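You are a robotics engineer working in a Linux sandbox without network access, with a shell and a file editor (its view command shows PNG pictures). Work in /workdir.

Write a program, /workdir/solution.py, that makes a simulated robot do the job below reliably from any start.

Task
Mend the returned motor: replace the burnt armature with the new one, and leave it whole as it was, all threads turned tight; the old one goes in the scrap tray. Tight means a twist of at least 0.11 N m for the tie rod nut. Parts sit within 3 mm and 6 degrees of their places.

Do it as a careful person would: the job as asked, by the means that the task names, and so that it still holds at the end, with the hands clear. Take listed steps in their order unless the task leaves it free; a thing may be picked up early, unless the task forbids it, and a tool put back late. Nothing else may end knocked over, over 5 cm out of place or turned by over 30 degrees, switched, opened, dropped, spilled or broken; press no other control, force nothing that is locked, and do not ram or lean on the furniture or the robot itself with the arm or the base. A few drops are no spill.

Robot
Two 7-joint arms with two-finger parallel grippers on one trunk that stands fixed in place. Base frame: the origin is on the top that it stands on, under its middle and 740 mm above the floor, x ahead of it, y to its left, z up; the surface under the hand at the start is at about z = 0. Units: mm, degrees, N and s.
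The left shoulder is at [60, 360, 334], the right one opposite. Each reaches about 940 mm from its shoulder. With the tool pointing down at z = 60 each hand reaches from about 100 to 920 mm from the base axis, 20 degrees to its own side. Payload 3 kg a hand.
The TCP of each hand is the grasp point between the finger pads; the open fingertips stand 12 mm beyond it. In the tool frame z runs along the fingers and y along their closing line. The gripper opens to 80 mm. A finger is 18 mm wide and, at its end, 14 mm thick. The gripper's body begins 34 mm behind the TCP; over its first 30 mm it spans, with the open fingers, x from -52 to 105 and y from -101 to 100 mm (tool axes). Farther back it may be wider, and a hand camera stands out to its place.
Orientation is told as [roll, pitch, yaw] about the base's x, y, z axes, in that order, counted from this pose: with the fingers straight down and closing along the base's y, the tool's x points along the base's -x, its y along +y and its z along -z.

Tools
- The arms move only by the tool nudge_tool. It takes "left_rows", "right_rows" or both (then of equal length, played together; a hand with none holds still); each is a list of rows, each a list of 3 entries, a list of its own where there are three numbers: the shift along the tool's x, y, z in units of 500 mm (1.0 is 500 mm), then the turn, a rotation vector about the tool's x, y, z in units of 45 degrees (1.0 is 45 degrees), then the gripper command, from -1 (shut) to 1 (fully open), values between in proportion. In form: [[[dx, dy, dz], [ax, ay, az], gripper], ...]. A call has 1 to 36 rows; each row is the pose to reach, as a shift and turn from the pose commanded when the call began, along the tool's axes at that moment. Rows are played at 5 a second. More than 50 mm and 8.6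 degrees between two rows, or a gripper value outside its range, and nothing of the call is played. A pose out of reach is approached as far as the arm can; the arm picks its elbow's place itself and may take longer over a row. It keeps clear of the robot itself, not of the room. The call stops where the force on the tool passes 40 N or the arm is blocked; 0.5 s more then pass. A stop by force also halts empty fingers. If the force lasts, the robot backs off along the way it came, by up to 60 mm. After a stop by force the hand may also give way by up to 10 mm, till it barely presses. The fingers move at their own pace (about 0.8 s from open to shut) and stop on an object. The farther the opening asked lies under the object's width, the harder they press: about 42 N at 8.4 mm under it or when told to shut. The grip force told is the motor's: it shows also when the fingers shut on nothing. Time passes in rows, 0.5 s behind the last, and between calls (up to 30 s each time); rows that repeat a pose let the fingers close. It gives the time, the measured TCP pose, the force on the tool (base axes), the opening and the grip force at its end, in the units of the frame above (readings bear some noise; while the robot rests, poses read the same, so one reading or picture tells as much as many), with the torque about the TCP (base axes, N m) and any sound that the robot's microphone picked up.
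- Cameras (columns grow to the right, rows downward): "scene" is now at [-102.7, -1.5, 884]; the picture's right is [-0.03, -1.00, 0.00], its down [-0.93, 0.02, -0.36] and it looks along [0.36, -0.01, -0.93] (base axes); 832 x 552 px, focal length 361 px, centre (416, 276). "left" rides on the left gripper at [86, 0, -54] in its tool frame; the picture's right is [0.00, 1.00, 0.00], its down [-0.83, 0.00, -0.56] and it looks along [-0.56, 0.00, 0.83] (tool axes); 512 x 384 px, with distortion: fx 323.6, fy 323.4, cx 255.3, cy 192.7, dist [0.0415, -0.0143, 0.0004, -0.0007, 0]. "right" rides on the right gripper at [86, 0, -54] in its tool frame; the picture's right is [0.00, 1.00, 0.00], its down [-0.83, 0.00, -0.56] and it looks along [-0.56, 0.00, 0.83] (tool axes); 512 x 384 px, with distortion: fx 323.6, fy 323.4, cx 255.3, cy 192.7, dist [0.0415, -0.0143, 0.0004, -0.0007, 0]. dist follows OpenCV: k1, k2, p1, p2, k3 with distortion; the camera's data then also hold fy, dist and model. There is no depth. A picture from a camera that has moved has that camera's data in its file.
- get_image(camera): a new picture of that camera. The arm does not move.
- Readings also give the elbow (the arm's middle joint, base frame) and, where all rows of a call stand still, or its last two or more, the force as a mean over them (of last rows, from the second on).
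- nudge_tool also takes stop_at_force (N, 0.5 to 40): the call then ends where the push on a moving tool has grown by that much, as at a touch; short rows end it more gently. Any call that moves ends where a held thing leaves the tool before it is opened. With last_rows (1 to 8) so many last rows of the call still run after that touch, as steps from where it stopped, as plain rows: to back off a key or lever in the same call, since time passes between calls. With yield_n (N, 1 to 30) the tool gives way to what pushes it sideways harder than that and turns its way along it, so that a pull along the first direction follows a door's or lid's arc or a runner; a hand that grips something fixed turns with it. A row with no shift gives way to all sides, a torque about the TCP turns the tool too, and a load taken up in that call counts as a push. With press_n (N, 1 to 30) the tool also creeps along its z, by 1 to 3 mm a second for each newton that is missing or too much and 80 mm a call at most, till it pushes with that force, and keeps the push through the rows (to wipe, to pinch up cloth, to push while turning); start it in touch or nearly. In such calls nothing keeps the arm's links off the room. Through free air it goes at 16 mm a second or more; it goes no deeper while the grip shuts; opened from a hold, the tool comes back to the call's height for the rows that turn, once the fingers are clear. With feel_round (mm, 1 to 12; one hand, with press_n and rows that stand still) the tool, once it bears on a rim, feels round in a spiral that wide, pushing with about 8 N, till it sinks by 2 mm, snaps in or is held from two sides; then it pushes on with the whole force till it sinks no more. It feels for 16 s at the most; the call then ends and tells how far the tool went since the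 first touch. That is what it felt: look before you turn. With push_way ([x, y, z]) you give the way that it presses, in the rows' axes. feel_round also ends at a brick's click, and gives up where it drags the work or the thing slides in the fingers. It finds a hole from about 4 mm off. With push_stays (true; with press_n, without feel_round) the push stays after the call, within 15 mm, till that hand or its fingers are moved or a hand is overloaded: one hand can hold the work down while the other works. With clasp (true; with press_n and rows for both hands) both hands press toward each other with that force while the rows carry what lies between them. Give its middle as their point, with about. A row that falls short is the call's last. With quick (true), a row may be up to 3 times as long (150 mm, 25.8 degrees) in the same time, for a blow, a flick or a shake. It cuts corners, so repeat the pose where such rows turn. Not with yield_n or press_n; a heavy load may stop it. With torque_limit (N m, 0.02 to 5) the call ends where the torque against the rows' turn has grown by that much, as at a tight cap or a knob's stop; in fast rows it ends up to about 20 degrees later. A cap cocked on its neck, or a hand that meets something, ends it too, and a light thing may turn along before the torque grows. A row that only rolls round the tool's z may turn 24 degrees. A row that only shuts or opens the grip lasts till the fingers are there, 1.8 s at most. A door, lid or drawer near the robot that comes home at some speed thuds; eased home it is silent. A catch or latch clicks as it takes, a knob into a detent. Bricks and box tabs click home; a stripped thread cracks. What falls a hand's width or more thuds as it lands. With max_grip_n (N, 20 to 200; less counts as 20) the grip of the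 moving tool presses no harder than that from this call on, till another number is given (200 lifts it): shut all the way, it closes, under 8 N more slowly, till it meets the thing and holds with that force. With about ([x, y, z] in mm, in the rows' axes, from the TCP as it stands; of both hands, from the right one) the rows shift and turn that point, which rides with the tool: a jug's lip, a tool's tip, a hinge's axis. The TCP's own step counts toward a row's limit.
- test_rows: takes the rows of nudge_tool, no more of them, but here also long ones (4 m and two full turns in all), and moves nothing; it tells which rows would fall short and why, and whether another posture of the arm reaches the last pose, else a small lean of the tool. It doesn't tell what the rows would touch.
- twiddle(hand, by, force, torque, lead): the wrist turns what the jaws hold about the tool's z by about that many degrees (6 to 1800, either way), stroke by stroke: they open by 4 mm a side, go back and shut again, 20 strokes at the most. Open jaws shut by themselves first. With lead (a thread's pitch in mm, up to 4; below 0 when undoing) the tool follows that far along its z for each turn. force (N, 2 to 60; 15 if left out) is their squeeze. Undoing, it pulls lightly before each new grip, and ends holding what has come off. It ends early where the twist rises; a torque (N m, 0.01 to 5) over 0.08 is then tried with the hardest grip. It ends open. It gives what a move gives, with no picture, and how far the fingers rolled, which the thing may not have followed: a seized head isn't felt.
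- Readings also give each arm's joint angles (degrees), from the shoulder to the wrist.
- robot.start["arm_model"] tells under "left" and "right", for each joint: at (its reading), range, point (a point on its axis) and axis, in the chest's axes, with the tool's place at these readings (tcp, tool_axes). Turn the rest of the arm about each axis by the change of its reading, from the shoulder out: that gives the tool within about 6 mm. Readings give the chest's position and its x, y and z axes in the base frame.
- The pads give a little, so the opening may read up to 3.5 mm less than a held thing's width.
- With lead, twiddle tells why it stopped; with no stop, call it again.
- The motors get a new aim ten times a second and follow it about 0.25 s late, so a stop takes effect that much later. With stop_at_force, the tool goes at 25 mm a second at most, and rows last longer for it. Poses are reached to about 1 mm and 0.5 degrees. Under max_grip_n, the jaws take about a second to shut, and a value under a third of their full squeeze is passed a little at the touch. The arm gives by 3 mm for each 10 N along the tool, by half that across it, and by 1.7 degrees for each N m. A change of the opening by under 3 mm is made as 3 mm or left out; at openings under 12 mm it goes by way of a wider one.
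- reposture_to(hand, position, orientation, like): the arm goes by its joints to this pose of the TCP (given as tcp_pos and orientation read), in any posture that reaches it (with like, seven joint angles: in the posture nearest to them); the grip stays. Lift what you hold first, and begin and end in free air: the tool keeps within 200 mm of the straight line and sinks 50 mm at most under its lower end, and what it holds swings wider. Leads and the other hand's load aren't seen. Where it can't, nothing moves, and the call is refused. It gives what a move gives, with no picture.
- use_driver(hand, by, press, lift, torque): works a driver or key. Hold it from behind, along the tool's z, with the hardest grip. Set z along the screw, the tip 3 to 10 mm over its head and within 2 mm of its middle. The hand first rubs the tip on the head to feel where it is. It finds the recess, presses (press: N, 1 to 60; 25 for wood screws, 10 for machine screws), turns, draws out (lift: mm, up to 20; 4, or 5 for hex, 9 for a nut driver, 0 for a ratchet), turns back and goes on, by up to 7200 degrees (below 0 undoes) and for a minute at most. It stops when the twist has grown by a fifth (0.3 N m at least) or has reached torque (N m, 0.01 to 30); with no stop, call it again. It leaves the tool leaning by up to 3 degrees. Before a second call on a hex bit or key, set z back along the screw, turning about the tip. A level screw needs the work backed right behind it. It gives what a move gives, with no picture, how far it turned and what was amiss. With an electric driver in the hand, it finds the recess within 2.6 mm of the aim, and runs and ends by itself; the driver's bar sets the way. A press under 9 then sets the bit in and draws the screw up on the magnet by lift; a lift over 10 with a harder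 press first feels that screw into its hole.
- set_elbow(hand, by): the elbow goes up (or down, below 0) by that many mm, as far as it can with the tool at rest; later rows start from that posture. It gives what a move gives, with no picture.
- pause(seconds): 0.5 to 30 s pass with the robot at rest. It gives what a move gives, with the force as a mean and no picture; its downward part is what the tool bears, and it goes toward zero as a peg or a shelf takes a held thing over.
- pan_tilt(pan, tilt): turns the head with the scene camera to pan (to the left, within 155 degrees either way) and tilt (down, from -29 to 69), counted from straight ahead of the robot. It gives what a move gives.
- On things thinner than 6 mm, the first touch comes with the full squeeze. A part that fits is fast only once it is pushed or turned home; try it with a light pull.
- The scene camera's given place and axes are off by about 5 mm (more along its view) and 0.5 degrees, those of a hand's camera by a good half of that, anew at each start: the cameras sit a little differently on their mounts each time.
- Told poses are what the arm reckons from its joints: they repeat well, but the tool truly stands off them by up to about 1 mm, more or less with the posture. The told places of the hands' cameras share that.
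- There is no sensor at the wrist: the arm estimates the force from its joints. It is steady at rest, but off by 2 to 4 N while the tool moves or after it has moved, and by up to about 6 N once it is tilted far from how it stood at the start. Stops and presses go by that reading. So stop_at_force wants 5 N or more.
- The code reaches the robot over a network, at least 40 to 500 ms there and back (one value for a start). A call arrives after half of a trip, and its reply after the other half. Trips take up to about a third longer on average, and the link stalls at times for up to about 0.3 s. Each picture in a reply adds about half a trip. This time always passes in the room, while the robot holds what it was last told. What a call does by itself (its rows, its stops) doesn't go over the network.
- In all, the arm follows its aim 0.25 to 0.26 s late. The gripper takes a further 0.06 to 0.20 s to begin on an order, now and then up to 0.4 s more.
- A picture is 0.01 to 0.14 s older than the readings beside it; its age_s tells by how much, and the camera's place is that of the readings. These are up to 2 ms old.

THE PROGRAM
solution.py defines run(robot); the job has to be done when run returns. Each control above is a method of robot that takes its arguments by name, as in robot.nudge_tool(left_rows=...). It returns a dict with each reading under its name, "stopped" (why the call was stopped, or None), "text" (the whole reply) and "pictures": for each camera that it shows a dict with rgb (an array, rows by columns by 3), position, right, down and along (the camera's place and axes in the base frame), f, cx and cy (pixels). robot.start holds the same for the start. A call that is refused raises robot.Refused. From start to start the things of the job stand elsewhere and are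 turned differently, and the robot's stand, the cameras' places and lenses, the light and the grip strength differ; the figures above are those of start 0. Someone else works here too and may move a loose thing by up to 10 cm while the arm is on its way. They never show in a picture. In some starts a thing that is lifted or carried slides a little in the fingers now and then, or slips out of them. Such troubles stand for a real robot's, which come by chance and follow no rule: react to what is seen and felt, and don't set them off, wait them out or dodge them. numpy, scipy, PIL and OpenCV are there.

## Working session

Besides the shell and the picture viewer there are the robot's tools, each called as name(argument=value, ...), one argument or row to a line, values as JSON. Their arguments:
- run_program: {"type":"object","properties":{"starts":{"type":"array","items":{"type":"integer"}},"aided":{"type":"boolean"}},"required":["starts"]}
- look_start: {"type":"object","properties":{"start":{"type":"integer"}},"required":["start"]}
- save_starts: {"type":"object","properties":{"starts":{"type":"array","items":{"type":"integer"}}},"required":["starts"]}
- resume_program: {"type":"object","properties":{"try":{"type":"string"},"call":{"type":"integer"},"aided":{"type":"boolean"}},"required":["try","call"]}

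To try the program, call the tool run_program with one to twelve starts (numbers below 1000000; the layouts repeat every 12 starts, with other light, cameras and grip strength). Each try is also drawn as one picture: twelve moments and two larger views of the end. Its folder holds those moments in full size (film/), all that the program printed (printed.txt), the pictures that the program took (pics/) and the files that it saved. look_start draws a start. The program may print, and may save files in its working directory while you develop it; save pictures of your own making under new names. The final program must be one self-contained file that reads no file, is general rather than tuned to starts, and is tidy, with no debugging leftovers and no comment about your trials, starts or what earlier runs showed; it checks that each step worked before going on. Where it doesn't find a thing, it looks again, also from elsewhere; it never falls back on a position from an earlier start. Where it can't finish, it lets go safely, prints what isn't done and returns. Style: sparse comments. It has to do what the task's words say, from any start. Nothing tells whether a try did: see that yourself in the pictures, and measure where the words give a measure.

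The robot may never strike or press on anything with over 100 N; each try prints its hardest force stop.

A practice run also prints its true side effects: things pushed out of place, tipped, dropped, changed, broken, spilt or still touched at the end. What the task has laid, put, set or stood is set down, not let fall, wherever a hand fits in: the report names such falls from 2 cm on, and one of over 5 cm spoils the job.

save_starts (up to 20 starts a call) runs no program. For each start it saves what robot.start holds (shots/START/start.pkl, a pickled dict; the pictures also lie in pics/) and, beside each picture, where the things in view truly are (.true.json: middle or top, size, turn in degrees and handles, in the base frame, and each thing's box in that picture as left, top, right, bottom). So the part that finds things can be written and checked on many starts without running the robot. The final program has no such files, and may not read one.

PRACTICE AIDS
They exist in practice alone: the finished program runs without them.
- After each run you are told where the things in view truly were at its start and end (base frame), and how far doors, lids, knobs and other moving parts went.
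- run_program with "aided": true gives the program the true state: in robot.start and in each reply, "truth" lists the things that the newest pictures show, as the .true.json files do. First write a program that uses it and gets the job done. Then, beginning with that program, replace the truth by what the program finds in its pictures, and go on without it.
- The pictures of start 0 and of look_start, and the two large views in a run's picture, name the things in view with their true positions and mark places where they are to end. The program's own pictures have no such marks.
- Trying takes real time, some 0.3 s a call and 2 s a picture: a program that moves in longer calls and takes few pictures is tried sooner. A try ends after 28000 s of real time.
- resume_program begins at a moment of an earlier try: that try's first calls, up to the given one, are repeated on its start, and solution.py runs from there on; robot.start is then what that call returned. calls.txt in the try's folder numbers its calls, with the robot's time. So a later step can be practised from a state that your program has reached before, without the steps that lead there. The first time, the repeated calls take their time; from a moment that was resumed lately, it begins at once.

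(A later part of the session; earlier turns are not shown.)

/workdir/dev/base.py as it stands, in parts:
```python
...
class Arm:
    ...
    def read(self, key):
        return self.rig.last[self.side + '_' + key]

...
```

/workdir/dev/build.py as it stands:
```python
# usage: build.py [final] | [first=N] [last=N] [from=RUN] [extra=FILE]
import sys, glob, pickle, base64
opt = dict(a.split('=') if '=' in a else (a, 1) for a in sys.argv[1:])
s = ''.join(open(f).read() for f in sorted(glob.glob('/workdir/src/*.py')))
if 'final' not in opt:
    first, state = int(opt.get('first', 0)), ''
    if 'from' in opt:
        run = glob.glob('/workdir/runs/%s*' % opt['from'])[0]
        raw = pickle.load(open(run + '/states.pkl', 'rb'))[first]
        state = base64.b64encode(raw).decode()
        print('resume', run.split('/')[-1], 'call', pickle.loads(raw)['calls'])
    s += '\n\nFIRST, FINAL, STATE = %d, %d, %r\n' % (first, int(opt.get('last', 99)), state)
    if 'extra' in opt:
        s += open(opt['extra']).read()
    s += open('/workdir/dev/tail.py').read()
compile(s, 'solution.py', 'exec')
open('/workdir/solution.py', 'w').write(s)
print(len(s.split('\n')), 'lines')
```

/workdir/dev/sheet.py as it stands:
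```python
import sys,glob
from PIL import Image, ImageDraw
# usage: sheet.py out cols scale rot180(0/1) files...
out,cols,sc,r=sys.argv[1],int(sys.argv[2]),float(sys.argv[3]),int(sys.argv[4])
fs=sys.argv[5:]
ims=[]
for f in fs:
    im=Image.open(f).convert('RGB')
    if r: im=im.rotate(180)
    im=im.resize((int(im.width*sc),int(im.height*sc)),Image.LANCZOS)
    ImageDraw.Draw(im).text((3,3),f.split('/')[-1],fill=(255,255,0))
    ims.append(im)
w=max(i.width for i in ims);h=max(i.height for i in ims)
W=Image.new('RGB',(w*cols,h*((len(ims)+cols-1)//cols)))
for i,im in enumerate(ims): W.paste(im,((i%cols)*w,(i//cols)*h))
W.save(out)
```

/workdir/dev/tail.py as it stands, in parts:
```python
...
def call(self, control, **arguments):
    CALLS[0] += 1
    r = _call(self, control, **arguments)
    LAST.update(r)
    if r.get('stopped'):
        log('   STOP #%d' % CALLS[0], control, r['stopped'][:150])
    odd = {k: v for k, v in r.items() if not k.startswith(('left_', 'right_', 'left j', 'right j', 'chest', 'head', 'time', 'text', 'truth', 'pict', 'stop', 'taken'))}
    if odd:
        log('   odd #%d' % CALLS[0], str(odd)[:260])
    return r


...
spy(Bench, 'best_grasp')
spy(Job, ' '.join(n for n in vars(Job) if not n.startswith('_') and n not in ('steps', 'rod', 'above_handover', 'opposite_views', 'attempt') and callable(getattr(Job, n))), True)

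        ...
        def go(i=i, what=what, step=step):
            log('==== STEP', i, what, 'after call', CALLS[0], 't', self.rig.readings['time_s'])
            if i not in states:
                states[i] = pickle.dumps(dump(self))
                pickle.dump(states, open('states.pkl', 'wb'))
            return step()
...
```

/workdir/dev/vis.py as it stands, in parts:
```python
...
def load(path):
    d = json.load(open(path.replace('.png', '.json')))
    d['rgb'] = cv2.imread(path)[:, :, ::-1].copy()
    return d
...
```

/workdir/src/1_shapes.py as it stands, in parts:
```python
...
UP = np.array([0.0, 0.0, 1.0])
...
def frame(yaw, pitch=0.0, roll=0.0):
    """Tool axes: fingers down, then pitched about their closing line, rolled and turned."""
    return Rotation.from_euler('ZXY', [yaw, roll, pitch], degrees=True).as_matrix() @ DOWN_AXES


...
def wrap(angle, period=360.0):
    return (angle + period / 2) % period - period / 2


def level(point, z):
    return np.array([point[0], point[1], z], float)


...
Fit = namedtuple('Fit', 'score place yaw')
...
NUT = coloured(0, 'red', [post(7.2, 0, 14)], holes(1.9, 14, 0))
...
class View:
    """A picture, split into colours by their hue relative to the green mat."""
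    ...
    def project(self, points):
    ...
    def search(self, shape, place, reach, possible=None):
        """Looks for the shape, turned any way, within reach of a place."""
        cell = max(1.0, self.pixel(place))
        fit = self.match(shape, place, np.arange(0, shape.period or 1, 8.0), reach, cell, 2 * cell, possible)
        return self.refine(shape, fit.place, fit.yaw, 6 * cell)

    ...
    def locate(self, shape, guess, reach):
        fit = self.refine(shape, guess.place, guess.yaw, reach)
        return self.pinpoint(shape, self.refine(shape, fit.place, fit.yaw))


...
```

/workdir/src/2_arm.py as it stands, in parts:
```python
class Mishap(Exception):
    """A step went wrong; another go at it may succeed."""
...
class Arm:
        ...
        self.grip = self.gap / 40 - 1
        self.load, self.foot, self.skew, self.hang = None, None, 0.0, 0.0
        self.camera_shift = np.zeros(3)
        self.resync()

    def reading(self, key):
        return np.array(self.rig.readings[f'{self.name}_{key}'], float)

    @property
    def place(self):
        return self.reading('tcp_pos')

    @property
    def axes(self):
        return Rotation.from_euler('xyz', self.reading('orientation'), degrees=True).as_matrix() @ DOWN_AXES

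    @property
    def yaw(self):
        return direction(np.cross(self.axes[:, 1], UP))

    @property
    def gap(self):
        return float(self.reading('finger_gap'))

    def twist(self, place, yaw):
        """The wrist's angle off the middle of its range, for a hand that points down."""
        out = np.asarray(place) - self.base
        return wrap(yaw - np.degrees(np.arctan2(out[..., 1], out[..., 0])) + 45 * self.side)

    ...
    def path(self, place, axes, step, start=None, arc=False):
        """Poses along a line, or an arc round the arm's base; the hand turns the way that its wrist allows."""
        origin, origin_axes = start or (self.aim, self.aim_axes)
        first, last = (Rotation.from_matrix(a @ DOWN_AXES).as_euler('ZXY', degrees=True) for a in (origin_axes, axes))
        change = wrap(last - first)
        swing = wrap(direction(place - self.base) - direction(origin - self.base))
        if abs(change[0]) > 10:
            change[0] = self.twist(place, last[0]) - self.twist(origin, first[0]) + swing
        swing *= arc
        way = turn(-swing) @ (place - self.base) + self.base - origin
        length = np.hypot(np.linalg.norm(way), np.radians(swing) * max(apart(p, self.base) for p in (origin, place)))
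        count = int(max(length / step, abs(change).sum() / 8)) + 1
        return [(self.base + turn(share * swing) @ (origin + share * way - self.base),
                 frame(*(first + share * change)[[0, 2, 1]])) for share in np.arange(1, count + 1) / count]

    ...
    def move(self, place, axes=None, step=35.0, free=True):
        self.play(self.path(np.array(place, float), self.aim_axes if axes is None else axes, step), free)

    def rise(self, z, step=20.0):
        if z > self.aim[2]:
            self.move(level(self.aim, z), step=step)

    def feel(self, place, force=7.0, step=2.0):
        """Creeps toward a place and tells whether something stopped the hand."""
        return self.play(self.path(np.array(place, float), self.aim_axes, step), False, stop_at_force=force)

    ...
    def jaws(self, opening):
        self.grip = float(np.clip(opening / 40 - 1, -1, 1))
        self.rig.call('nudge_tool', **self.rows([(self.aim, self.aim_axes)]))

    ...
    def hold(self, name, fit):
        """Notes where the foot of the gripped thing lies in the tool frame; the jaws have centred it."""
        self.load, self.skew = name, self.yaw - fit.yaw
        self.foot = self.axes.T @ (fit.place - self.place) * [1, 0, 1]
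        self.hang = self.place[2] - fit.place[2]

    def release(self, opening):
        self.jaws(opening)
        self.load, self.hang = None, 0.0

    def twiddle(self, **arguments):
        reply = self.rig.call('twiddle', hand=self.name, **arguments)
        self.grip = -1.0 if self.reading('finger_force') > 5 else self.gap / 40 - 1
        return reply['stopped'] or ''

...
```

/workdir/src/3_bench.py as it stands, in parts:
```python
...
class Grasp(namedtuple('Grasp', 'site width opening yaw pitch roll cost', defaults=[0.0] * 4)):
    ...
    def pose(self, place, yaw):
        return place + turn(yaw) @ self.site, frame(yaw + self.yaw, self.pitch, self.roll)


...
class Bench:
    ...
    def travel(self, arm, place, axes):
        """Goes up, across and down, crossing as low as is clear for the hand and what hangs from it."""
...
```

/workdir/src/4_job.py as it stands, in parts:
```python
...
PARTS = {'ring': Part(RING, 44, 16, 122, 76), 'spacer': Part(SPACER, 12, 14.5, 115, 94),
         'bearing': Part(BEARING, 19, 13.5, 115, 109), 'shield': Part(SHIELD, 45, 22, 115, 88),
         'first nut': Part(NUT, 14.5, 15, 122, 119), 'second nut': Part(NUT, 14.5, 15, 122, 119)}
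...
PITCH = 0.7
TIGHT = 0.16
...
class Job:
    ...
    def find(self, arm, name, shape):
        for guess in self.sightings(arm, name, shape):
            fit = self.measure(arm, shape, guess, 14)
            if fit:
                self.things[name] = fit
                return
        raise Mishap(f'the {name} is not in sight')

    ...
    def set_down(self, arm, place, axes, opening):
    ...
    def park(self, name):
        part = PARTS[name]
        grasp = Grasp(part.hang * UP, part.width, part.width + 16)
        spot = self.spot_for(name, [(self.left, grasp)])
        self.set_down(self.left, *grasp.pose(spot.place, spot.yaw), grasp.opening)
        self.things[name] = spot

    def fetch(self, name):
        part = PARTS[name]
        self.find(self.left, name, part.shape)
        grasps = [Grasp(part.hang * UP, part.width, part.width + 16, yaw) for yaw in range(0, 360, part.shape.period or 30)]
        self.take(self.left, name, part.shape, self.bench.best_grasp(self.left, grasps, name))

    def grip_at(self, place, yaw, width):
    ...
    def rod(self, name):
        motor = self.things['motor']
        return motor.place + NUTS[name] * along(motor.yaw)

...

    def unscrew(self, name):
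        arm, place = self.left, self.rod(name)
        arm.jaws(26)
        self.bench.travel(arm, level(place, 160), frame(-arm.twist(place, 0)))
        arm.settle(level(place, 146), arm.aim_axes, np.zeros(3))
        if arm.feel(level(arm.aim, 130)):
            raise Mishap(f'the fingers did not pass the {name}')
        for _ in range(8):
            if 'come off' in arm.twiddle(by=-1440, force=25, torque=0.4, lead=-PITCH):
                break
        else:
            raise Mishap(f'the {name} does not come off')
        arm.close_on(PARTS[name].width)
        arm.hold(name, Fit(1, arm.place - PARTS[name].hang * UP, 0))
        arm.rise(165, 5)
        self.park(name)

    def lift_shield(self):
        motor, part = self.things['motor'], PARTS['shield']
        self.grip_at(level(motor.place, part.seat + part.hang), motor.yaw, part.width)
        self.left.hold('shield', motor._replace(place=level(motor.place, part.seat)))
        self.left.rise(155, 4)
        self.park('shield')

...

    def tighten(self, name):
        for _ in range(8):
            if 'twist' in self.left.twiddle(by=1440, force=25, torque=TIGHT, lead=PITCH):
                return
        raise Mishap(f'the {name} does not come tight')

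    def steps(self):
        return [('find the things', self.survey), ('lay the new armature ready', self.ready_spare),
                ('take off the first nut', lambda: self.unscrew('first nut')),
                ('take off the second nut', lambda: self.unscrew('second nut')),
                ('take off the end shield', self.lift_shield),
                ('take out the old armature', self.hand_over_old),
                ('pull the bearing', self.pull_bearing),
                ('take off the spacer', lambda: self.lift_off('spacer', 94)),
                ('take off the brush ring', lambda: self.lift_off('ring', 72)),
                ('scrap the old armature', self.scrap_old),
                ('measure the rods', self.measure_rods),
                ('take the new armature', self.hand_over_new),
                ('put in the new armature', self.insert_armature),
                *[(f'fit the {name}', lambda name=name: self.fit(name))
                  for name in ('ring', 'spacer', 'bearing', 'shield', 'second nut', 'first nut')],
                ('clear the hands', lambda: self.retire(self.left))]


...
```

```bash
cd /workdir; tail -12 runs/019_start1/log.txt | cut -c1-200; ls runs/019_start1/pics | tail; python dev/sheet.py /tmp/s.png 2 1 0 $(ls runs/019_start1/pics/*.png | tail -3 | grep -v right); sed -n '/STEP 1/,/STEP 2/p' runs/019_start7/log.txt | cut -c1-200 | grep -v "locate\|odd"
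```

```text
  File "solution.py", line 694, in set_down
    arm.feel(place - 2 * UP)
    ~~~~~~~~^^^^^^^^^^^^^^^^
  File "solution.py", line 1008, in g
    r = f(self, *a, **k)
  File "solution.py", line 365, in feel
    return self.play(self.path(np.array(place, float), self.aim_axes, step), False, stop_at_force=force)
           ~~~~~~~~~^^^^^^^^^^^^^^^^^^^^^^^^^^^^^^^^^^^^^^^^^^^^^^^^^^^^^^^^^^^^^^^^^^^^^^^^^^^^^^^^^^^^
  File "solution.py", line 346, in play
    raise Slipped(f'it slipped out of the {self.name} hand')
<run_path>.Slipped: it slipped out of the left hand

044_left.json
044_left.png
047_left.json
047_left.png
066_left.json
066_left.png
067_right.json
067_right.png
068_scene.json
068_scene.png
 ==== STEP 1 lay the new armature ready after call 13 t 26.9
 > ready_spare()
  > spare_is_ready()
  < spare_is_ready -> False 
  > find(L armature ARMATURE)
   > sightings(L armature ARMATURE)
   < sightings -> <generator object Job.sightings at 0x7f3fc917b060> 
   > measure(L ARMATURE Fit(0.70 [229.65 -40.03   0.  ] 17.5) 14)
    L.look() ->  | #15 t31 p[229.7 -39.3 160.8] ypr[158.2   1.9  -0.1] e[ 0.05  0.58 -0.08] F[ 1.   2.7 -0.6] gap 80.0/0 j[  20   -1 -133]
    L.look() ->  | #17 t38 p[229.3 -40.  161.2] ypr[-22.    2.    0.2] e[-0.27  0.03  0.17] F[-0.1  2.4  0.1] gap 80.0/0 j[31  3 42]
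   < measure -> Fit(0.68 [229.41 -39.48   0.  ] 18.1) 
  > spare_is_ready()
  < spare_is_ready -> False 
  L.reaches([274.09 -24.89  19.  ] ypr[-1.9 15.   0. ]) -> True | #18 t38 p[229.3 -40.  161.2] ypr[-22.    2.    0.2] e[-0.27  0.03  0.17] F[-0.1  2.4  0.1] gap 80.0/0 j[31  3 42]
  best_grasp(L [240] armature) -> Grasp([47.  0. 19.] [  5.  34. -20.  15.   0.  16.]) 
  > take(L armature ARMATURE Grasp([47.  0. 19.] [  5.  34. -20.  15.   0.  16.]))
   L.look() ->  | #21 t42 p[274.1 -25.3  63.9] ypr[-1.9 15.1  0. ] e[ 0.01 -0.35 -0.1 ] F[0.4 2.2 0.3] gap 33.9/0 j[23  9 45]
   L.feel([274.09 -24.89  19.  ]) -> False | #22 t48 p[274.  -25.   19.3] ypr[-1.9 15.1  0. ] e[-0.09 -0.11  0.3 ] F[0.7 0.5 0.8] gap 33.9/0 j[22  5 47]
   L.close_on(5) -> None | #23 t49 p[274.3 -25.3  20. ] ypr[-1.8 15.1 -0.1] e[ 0.21 -0.41  1.  ] F[ 0.3 -1.4  2.6] gap 4.1/39 j[22  5 47]
   L.hold(armature Fit(0.68 [229.41 -39.48   0.  ] 18.1)) -> None | #23 t49 p[274.3 -25.3  20. ] ypr[-1.8 15.1 -0.1] e[ 0.21 -0.41  1.  ] F[ 0.3 -1.4  2.6] gap 4.1/39 j[22  5 47]
  > spot_for(armature ((L Grasp([47.  0. 19.] [ 5. 34.  0. 15.  0.  0.])) (R Grasp([-0.85  0.   16.81] [ 30.  46. 180.  25.   0.   0.]))))
   L.reaches([ 257. -290.   19.] ypr[180.  15.   0.]) -> True | #25 t51 p[274.  -24.7  58.8] ypr[-1.9 15.  -0.1] e[-0.07  0.16 -0.16] F[-0.9  2.2 -2.7] gap 4.1/38 j[24  8 46]
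  < spot_for -> Fit(10.13 [ 304. -290.    0.] 180.0) 
  > set_down(L [ 257. -290.   19.] ypr[180.  15.   0.] 19)
   L.feel([ 257. -290.   17.]) -> False | #27 t63 p[ 256.2 -289.7   17.5] ypr[179.9  14.8   0.1] e[-0.8  0.3  0.5] F[ 1.9  0.7 -1.7] gap 4.1/39 j[ 30 -57 -68]
   L.release(19) -> None | #28 t64 p[ 256.7 -289.8   17.5] ypr[179.9  14.8   0.1] e[-0.3  0.2  0.5] F[0.6 1.5 0.1] gap 19.1/0 j[ 30 -57 -68]
  > find(L armature ARMATURE)
   > sightings(L armature ARMATURE)
   < sightings -> <generator object Job.sightings at 0x7f3fc917b060> 
   > measure(L ARMATURE Fit(10.13 [ 304. -290.    0.] 180.0) 14)
    L.look() ->  | #31 t68 p[ 303.6 -290.3   86.8] ypr[155.4  -0.2  -0.1] e[-0.31 -0.25  0.65] F[0.3 1.6 0.3] gap 19.1/0 j[  45  -45 -111]
          truth new armature [307.0, -282.0, 15.0] yaw 92.0 tilt 90
    L.look() ->  | #33 t74 p[ 303.6 -290.    86.5] ypr[-24.5   0.   -0.2] e[-0.33  0.01  0.28] F[ 0.7  0.7 -0.5] gap 19.1/0 j[ 15 -15  53]
   < measure -> Fit(0.56 [ 312. -282.    0.] 181.6) 
 ==== STEP 2 take off the first nut after call 33 t 73.5
```

View /tmp/s.png

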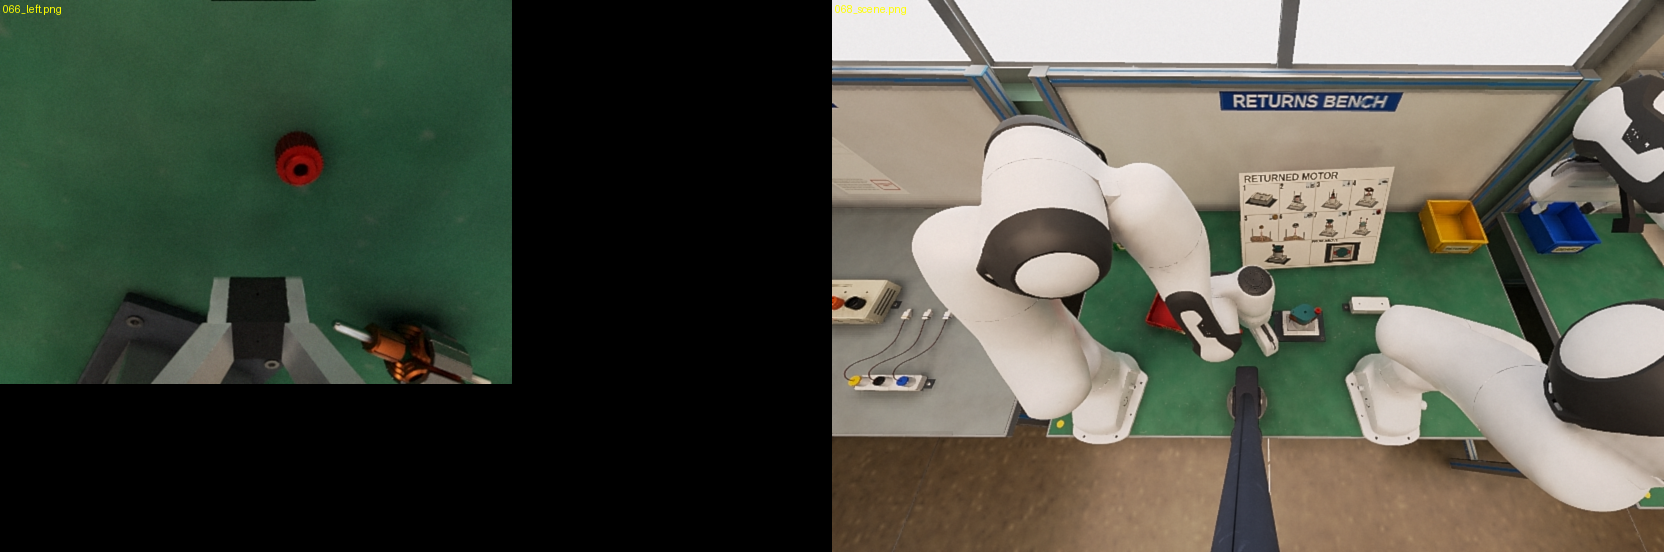

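```bash
cd /workdir; python - <<'EOF'
import sys,glob; sys.path.insert(0,'dev')
from vis import *
exec(open('src/1_shapes.py').read())
ims=[]
def crop(f,P,r=40):
    p=load(f); u,v=project(p,np.array(P,float)); im=p['rgb'][max(int(v)-r,0):int(v)+r,max(int(u)-r,0):int(u)+r]
    im=(255*(im/255.)**0.6).astype(np.uint8)
    ims.append(cv2.resize(im,(400,400),interpolation=cv2.INTER_CUBIC)[::-1,::-1,::-1])
v=View(load('runs/019_start1/pics/066_left.png'),rows=272); f=v.search(NUT,np.array([196,-14,0.]),60); print(f, v.locate(NUT,f,6))
crop('runs/019_start1/pics/066_left.png',f.place+7*UP)
fs=sorted(glob.glob('runs/019_start1/pics/*left.png')); print(fs)
crop(fs[2],[210,-119,122]); crop(fs[3],[210,-119,122])
cv2.imwrite('/tmp/s.png',np.hstack(ims))
EOF
cat runs/019_start1/pics/066_left.true.json 2>/dev/null | head; cat runs/019_start1/printed.txt | head -5
```

```text
Fit(score=0.7027992010116577, place=array([189.276132 ,  24.1251568,   0.       ]), yaw=np.float64(0.0)) Fit(score=0.6520899534225464, place=array([189.76430129,  23.77946461,   0.        ]), yaw=np.float64(0.0))
['runs/019_start1/pics/000_left.png', 'runs/019_start1/pics/013_left.png', 'runs/019_start1/pics/015_left.png', 'runs/019_start1/pics/018_left.png', 'runs/019_start1/pics/021_left.png', 'runs/019_start1/pics/024_left.png', 'runs/019_start1/pics/029_left.png', 'runs/019_start1/pics/044_left.png', 'runs/019_start1/pics/047_left.png', 'runs/019_start1/pics/066_left.png']
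Trouble at "take off the first nut": it slipped out of the left hand
CRASH _axes, step), False, stop_at_force=force)
           ~~~~~~~~~^^^^^^^^^^^^^^^^^^^^^^^^^^^^^^^^^^^^^^^^^^^^^^^^^^^^^^^^^^^^^^^^^^^^^^^^^^^^^^^^^^^^
  File "solution.py", line 346, in play
    raise Slipped(f'it slipped out of the {self.name} hand')
```

View /tmp/s.png

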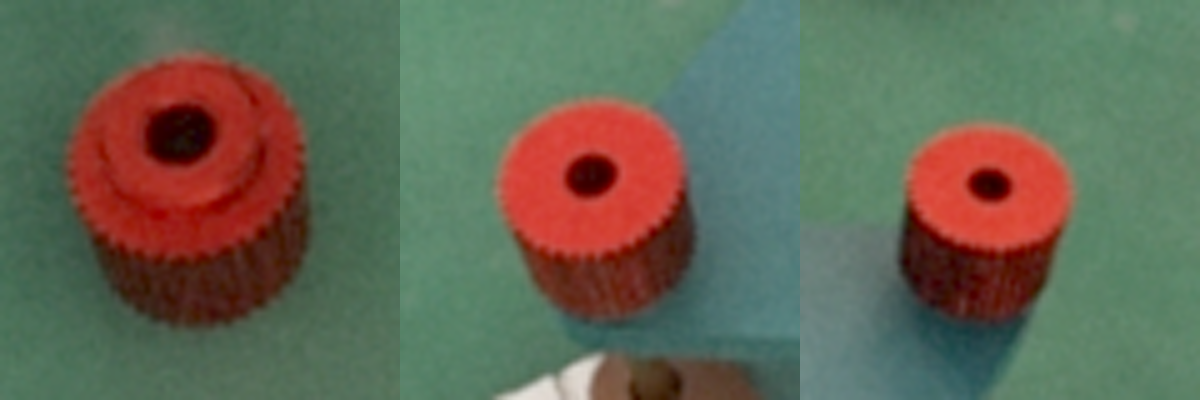

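```bash
cd /workdir
python - <<'EOF'
p='/workdir/src/2_arm.py'; s=open(p).read()
s=s.replace('''            change[0] = self.twist(place, last[0]) - self.twist(origin, first[0]) + swing
''','''            twist = self.wrist + wrap(self.twist(origin, first[0]) - self.wrist)
            change[0] = self.twist(place, last[0]) - twist + swing
''')
s=s.replace('''    def twist(self, place, yaw):
        """The wrist's angle off the middle of its range, for a hand that points down."""''','''    @property
    def wrist(self):
        """The last joint's angle off the middle of its range."""
        return self.side * (self.reading('joint angles')[6] + 45)

    def twist(self, place, yaw):
        """About what the wrist reads at this place and yaw, for a hand that points down."""''')
open(p,'w').write(s)
p='/workdir/src/4_job.py'; s=open(p).read()
old=s[s.index("    def unscrew("):s.index("    def lift_shield(")]
new='''    def turn_nut(self, name, way, **arguments):
        """One spell of strokes, begun where the wrist has room for them; way 1 tightens."""
        arm, place = self.left, self.rod(name)
        arm.jaws(26)
        arm.move(level(place, arm.aim[2]), frame(72 * way - arm.twist(place, 0)), free=False)
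        return arm.twiddle(by=1440 * way, lead=PITCH * way, force=25, **arguments)

    def unscrew(self, name):
        arm, place = self.left, self.rod(name)
        arm.jaws(26)
        self.bench.travel(arm, level(place, 160), frame(-72 - arm.twist(place, 0)))
        if arm.feel(level(place, 130)):
            raise Mishap(f'the fingers did not pass the {name}')
        if not any('come off' in self.turn_nut(name, -1, torque=0.4) for _ in range(8)):
            raise Mishap(f'the {name} does not come off')
        arm.hold(name, Fit(1, arm.place - PARTS[name].hang * UP, 0))
        arm.rise(165, 5)
        self.park(name)

'''
s=s.replace(old,new)
old=s[s.index("    def tighten("):s.index("    def steps(")]
new='''    def tighten(self, name):
        if not any('twist' in self.turn_nut(name, 1, torque=TIGHT) for _ in range(8)):
            raise Mishap(f'the {name} does not come tight')

'''
s=s.replace(old,new)
s=s.replace('''        self.set_down(self.left, *grasp.pose(spot.place, spot.yaw), grasp.opening)
        self.things[name] = spot

    def fetch''','''        try:
            self.set_down(self.left, *grasp.pose(spot.place, spot.yaw), grasp.opening)
            self.things[name] = spot
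        except Slipped:
            self.things[name] = spot._replace(place=level(self.left.place, 0))
            self.left.release(grasp.opening)
            self.find(self.left, name, part.shape)

    def fetch''')
open(p,'w').write(s)
p='/workdir/dev/tail.py'; s=open(p).read()
s=s.replace("'opposite_views', 'attempt')","'opposite_views', 'attempt', 'sightings', 'spare_is_ready', 'turn_nut', 'overview')")
s=s.replace("'text', 'truth', 'pict', 'stop', 'taken'))}","'text', 'truth', 'pict', 'stop', 'taken', 'every row'))}")
open(p,'w').write(s)
EOF
python dev/build.py last=12
```

```text
1124 lines
```

run_program(
  starts=[0,2,7],
  aided=true,
)

```text
start 0: the program ran to its end; ended at 36 s after 20 calls; force stops 0; side effects: none; picture: runs/020_start0/film.png
truly, at the start (base frame, mm): motor housing middle [210.0, 0.0, 76.0], turned -90.0 degrees; new armature middle [131.0, -195.0, 15.0], turned -110.0 degrees; brush ring middle [210.0, 0.0, 82.0], turned -90.0 degrees; end shield middle [210.0, 0.0, 101.0], turned -90.0 degrees; tie rod nut middle [210.0, 31.0, 122.0], turned -90.0 degrees; tie rod nut middle [210.0, -31.0, 122.0], turned -90.0 degrees; scrap tray top [304.0, 300.0, 4.0], turned -63.0 degrees; returned motor leaflet middle [400.0, -90.0, 133.0], turned -89.0 degrees; parts bin middle [545.0, 520.0, 35.0], turned -90.0 degrees; scrap tray middle [304.0, 300.0, 15.0], turned -63.0 degrees
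truly, at the end (base frame, mm): motor housing middle [210.0, 0.0, 76.0], turned -90.0 degrees; new armature middle [131.0, -195.0, 15.0], turned -110.0 degrees; scrap tray top [304.0, 300.0, 4.0], turned -63.0 degrees; returned motor leaflet middle [400.0, -90.0, 133.0], turned -89.0 degrees; parts bin middle [545.0, -520.0, 35.0], turned -90.0 degrees
Trouble at "lay the new armature ready": the left hand fell short of its aim
Trouble at "lay the new armature ready": the left hand fell short of its aim
Trouble at "lay the new armature ready": the left hand fell short of its aim
CRASH m.play(poses)
    ~~~~~~~~^^^^^^^
  File "solution.py", line 359, in play
    self.track(*batch[-1], free)
    ~~~~~~~~~~^^^^^^^^^^^^^^^^^^
  File "solution.py", line 314, in track
    raise Mishap(f'the {self.name} hand fell short of its aim')
<run_path>.Mishap: the left hand fell short of its aim

start 2: the program ran to its end; ended at 489 s after 71 calls; force stops 0; side effects: rm nut is still touched; picture: runs/020_start2/film.png
truly, at the start (base frame, mm): motor housing middle [210.0, -150.0, 76.0], turned -90.0 degrees; new armature middle [332.0, -263.0, 15.0], turned 130.0 degrees; brush ring middle [210.0, -150.0, 82.0], turned -90.0 degrees; end shield middle [210.0, -150.0, 101.0], turned -90.0 degrees; tie rod nut middle [210.0, -119.0, 122.0], turned -90.0 degrees; tie rod nut middle [210.0, -181.0, 122.0], turned -90.0 degrees; scrap tray top [204.0, 197.0, 4.0], turned -124.0 degrees; returned motor leaflet middle [501.0, -91.0, 133.0], turned -91.0 degrees; scrap tray middle [204.0, 197.0, 15.0], turned -124.0 degrees
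truly, at the end (base frame, mm): motor housing middle [210.0, -150.0, 76.0], turned -89.0 degrees; new armature middle [286.0, -34.0, 15.0], turned 94.0 degrees; brush ring middle [210.0, -150.0, 82.0], turned -89.0 degrees; end shield middle [210.0, -150.0, 102.0], turned -89.0 degrees; tie rod nut middle [196.0, -15.0, 7.0], turned -172.0 degrees; tie rod nut middle [210.0, -181.0, 232.0], turned 7.0 degrees; burnt armature middle [210.0, -150.0, 64.0], turned -89.0 degrees; scrap tray top [204.0, 197.0, 4.0], turned -124.0 degrees; returned motor leaflet middle [501.0, -91.0, 133.0], turned -91.0 degrees; parts bin middle [545.0, -670.0, 35.0], turned -90.0 degrees; scrap tray middle [204.0, 197.0, 15.0], turned -124.0 degrees
Trouble at "take off the second nut": the left hand fell short of its aim
CRASH m.play(poses)
    ~~~~~~~~^^^^^^^
  File "solution.py", line 359, in play
    self.track(*batch[-1], free)
    ~~~~~~~~~~^^^^^^^^^^^^^^^^^^
  File "solution.py", line 314, in track
    raise Mishap(f'the {self.name} hand fell short of its aim')
<run_path>.Mishap: the left hand fell short of its aim

start 7: the program ran to its end; ended at 610 s after 127 calls; force stops 0; side effects: rm burnt is still touched; rm brushes is still touched; picture: runs/020_start7/film.png
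truly, at the start (base frame, mm): motor housing middle [210.0, 50.0, 76.0], turned -90.0 degrees; new armature middle [236.0, -38.0, 15.0], turned -162.0 degrees; brush ring middle [210.0, 50.0, 82.0], turned -90.0 degrees; end shield middle [210.0, 50.0, 101.0], turned -90.0 degrees; tie rod nut middle [210.0, 81.0, 122.0], turned -90.0 degrees; tie rod nut middle [210.0, 19.0, 122.0], turned -90.0 degrees; scrap tray top [321.0, 361.0, 4.0], turned -87.0 degrees; returned motor leaflet middle [457.0, -4.0, 133.0], turned -78.0 degrees; parts bin middle [545.0, 570.0, 35.0], turned -90.0 degrees; scrap tray middle [321.0, 361.0, 15.0], turned -87.0 degrees
truly, at the end (base frame, mm): motor housing middle [209.0, 49.0, 76.0], turned -90.0 degrees; new armature middle [331.0, -287.0, 15.0], turned 124.0 degrees; brush ring middle [319.0, 98.0, 369.0], turned -90.0 degrees; brass spacer middle [320.0, 98.0, 389.0], turned -90.0 degrees; rear bearing middle [306.0, -26.0, 4.0], turned 0.0 degrees; end shield middle [183.0, -182.0, 14.0], turned -150.0 degrees; tie rod nut middle [184.0, -122.0, 7.0], turned 40.0 degrees; tie rod nut middle [137.0, -146.0, 7.0], turned 175.0 degrees; burnt armature middle [320.0, 98.0, 355.0], turned -90.0 degrees; scrap tray top [321.0, 361.0, 4.0], turned -87.0 degrees; returned motor leaflet middle [457.0, -4.0, 133.0], turned -78.0 degrees; scrap tray middle [321.0, 361.0, 15.0], turned -87.0 degrees
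Trouble at "lay the new armature ready": the armature has moved
CRASH "solution.py", line 493, in hand_room
    return self.room(np.asarray(places)[..., None, :] + hand_points(opening) @ axes.T, without)
                     ~~~~~~~~~~~~~~~~~~~~~~~~~~~~~~~~~^~~~~~~~~~~~~~~~~~~~~~~~~~~~~~~
ValueError: operands could not be broadcast together with shapes (1,0) (156,3)
```

```bash
cd /workdir; sed -n '/STEP 1/,/CRASH/p' runs/020_start0/log.txt | cut -c1-300 | head -12; sed -n '/STEP 3/,/CRASH/p' runs/020_start2/log.txt | cut -c1-260 | tail -12; sed -n '/STEP 4/,/CRASH/p' runs/020_start7/log.txt | grep -v "locate\|> \|< " | cut -c1-200 | head -70
```

```text
 ==== STEP 1 lay the new armature ready after call 14 t 28.8
 > ready_spare()
  > find(L armature ARMATURE)
   > measure(L ARMATURE Fit(0.85 [ 126.86 -202.53    0.  ] 67.5) 14)
       odd #15 {'left hand out of reach, approached as far as the arm can': 'row 7 (row 7: the arm would meet the other arm; short by 14.0 mm and 1.0 degrees)'}
    !! measure(L ARMATURE Fit(0.85 [ 126.86 -202.53    0.  ] 67.5) 14) the left hand fell short of its aim 
   !! find(L armature ARMATURE) the left hand fell short of its aim 
  !! ready_spare() the left hand fell short of its aim 
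 ==== STEP 1 lay the new armature ready after call 15 t 33.3
 > ready_spare()
  > find(L armature ARMATURE)
   > measure(L ARMATURE Fit(0.85 [ 126.86 -202.53    0.  ] 67.5) 14)
  L.twiddle(by=-1440 lead=-0.70 force=25 torque=0.40) -> it has come off its thread and is still held | #65 t485 p[ 210.8 -181.   140.4] ypr[28.9 -0.3  0.2] e[0. 0. 0.] F[-2.3  1.  -3.1] gap 14.4/25 j[ 10  -6 107]
  L.hold(second nut Fit(1.00 [ 210.8 -181.   125.4] 0.0)) -> None | #65 t485 p[ 210.8 -181.   140.4] ypr[28.9 -0.3  0.2] e[0. 0. 0.] F[-2.3  1.  -3.1] gap 14.4/25 j[ 10  -6 107]
  > park(second nut)
   > spot_for(second nut ((L Grasp([ 0.  0. 15.] [14.5 30.5  0.   0.   0.   0. ]))))
    L.reaches([ 352. -230.   15.] ypr[-0.  0.  0.]) -> True | #67 t487 p[ 211.1 -180.7  165.1] ypr[28.9 -0.3  0.3] e[0.19 0.2  0.07] F[-3.6  1.  -3.1] gap 14.4/25 j[ 11  -5 107]
   < spot_for -> Fit(16.62 [ 352. -230.    0.] 0.0) 
   > set_down(L [ 352. -230.   15.] ypr[-0.  0.  0.] 30.50)
       odd #68 {'left hand out of reach, approached as far as the arm can': 'row 4 (row 4: the arm would meet the other arm; short by 18.0 mm and 0.0 degrees)'}
    !! set_down(L [ 352. -230.   15.] ypr[-0.  0.  0.] 30.50) the left hand fell short of its aim 
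   !! park(second nut) the left hand fell short of its aim 
  !! unscrew(second nut) the left hand fell short of its aim 
 ==== CRASH Traceback (most recent call last):
 ==== STEP 4 take off the end shield after call 83 t 500.6
 ==== STEP 5 take out the old armature after call 93 t 526.5
 ==== STEP 6 pull the bearing after call 108 t 565.4
       STOP #117 nudge_tool stopped in row 19 (left hand): the force on the tool changed by as much as was asked; the commanded pose now lies on the row's line, as far along as t
 ==== STEP 7 take off the spacer after call 119 t 592.4
 ==== CRASH Traceback (most recent call last):
```

```bash
cd /workdir; python dev/sheet.py /tmp/s.png 2 0.8 0 $(ls runs/020_start2/pics/*scene.png | tail -2) $(ls runs/020_start0/pics/*scene.png | tail -2); sed -n '/STEP 4/,/CRASH/p' runs/020_start7/log.txt | grep  "L\.\|R\.\|truth" | cut -c1-200 | head -70
```

```text
   L.feel([209.3   50.19 110.  ]) -> False | #86 t510 p[209.4  50.1 110.4] ypr[-90.1   0.3   0.1] e[ 0.1  -0.09  0.4 ] F[0.2 2.6 0.8] gap 58.9/0 j[ 88 -70  21]
   L.close_on(45) -> None | #87 t512 p[209.4  50.2 110.4] ypr[-90.   -0.1   0.1] e[0.1  0.01 0.4 ] F[0.2 0.6 0.8] gap 44.4/39 j[ 88 -70  21]
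  L.hold(shield Fit(0.72 [209.3   50.19  88.  ] -90.2)) -> None | #87 t512 p[209.4  50.2 110.4] ypr[-90.   -0.1   0.1] e[0.1  0.01 0.4 ] F[0.2 0.6 0.8] gap 44.4/39 j[ 88 -70  21]
    L.reaches([ 184. -182.   22.] ypr[-150.    0.    0.]) -> True | #89 t515 p[209.5  50.4 155.3] ypr[-90.1  -0.1   0.1] e[0.19 0.18 0.25] F[ 0.   3.1 -0.4] gap 44.4/39 j[101 -63  17]
    L.feel([ 184. -182.   20.]) -> False | #91 t524 p[ 184.7 -182.3   21.9] ypr[-149.7   -0.1    0.1] e[ 0.7 -0.3  1.9] F[0.3 2.8 3.4] gap 44.4/39 j[ 61 -76 -28]
    L.release(61) -> None | #92 t525 p[ 184.9 -182.5   20.1] ypr[-149.7   -0.1    0.1] e[ 0.9 -0.5  0.1] F[0.4 2.2 1. ] gap 61.2/0 j[ 61 -76 -28]
   L.feel([209.3   50.19 115.5 ]) -> False | #96 t536 p[209.7  50.1 115.1] ypr[-90.2   0.1   0. ] e[ 0.4  -0.09 -0.4 ] F[0.  2.  1.4] gap 33.3/0 j[ 90 -68  19]
   L.close_on(19) -> None | #97 t537 p[209.8  50.2 115.2] ypr[-90.2   0.    0. ] e[ 0.5   0.01 -0.3 ] F[0.  2.1 1.4] gap 17.1/39 j[ 90 -68  19]
  L.hold(old armature Fit(0.72 [209.3   50.19  14.  ] -90.2)) -> None | #97 t537 p[209.8  50.2 115.2] ypr[-90.2   0.    0. ] e[ 0.5   0.01 -0.3 ] F[0.  2.1 1.4] gap 17.1/39 j[ 90 -68  19]
   R.feel([320.    98.19 349.15]) -> False | #107 t564 p[320.7  98.9 349.7] ypr[-90.  114.8  -0.1] e[0.7  0.71 0.55] F[-0.2  0.9 -3.2] gap 51.9/0 j[  8 140  18]
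  R.close_on(30) -> None | #108 t565 p[320.6  98.9 349.4] ypr[-90.  115.3  -0.1] e[0.6  0.71 0.25] F[-0.4  1.5 -2.4] gap 29.3/39 j[  8 140  17]
  L.hold(bearing Fit(1.00 [320.4  99.8 416. ] 0.0)) -> None | #109 t571 p[320.4  99.8 429.5] ypr[-90.2   0.    0. ] e[ 0.15 -0.26  1.13] F[1.4 1.9 0.4] gap 17.1/39 j[132 -41  -3]
    L.reaches([304.  -26.   13.5] ypr[-0.  0.  0.]) -> True | #115 t580 p[320.3 100.5 469.9] ypr[-90.2   0.   -0.1] e[ 0.07  0.35 -0.08] F[1.3 1.8 0.5] gap 17.1/39 j[135 -38  -4]
    L.feel([304.  -26.   11.5]) -> True | #117 t590 p[304.7 -26.3  13.5] ypr[ 0.2  0.  -0.2] e[0. 0. 0.] F[0.1 2.6 0.6] gap 17.1/39 j[ 39 -61 101]
    L.release(35) -> None | #118 t591 p[304.7 -26.4  13.5] ypr[ 0.2  0.  -0.2] e[ 0.  -0.1  0. ] F[0.1 2.7 0.8] gap 35.1/0 j[ 39 -61 101]
   R.feel([320.    98.19 349.15]) -> False | #124 t609 p[320.   98.1 349.1] ypr[-90.1 114.9  -0.1] e[ 0.   -0.09 -0.05] F[ 1.  -0.5 -2.9] gap 29.0/39 j[  7 140  17]
```

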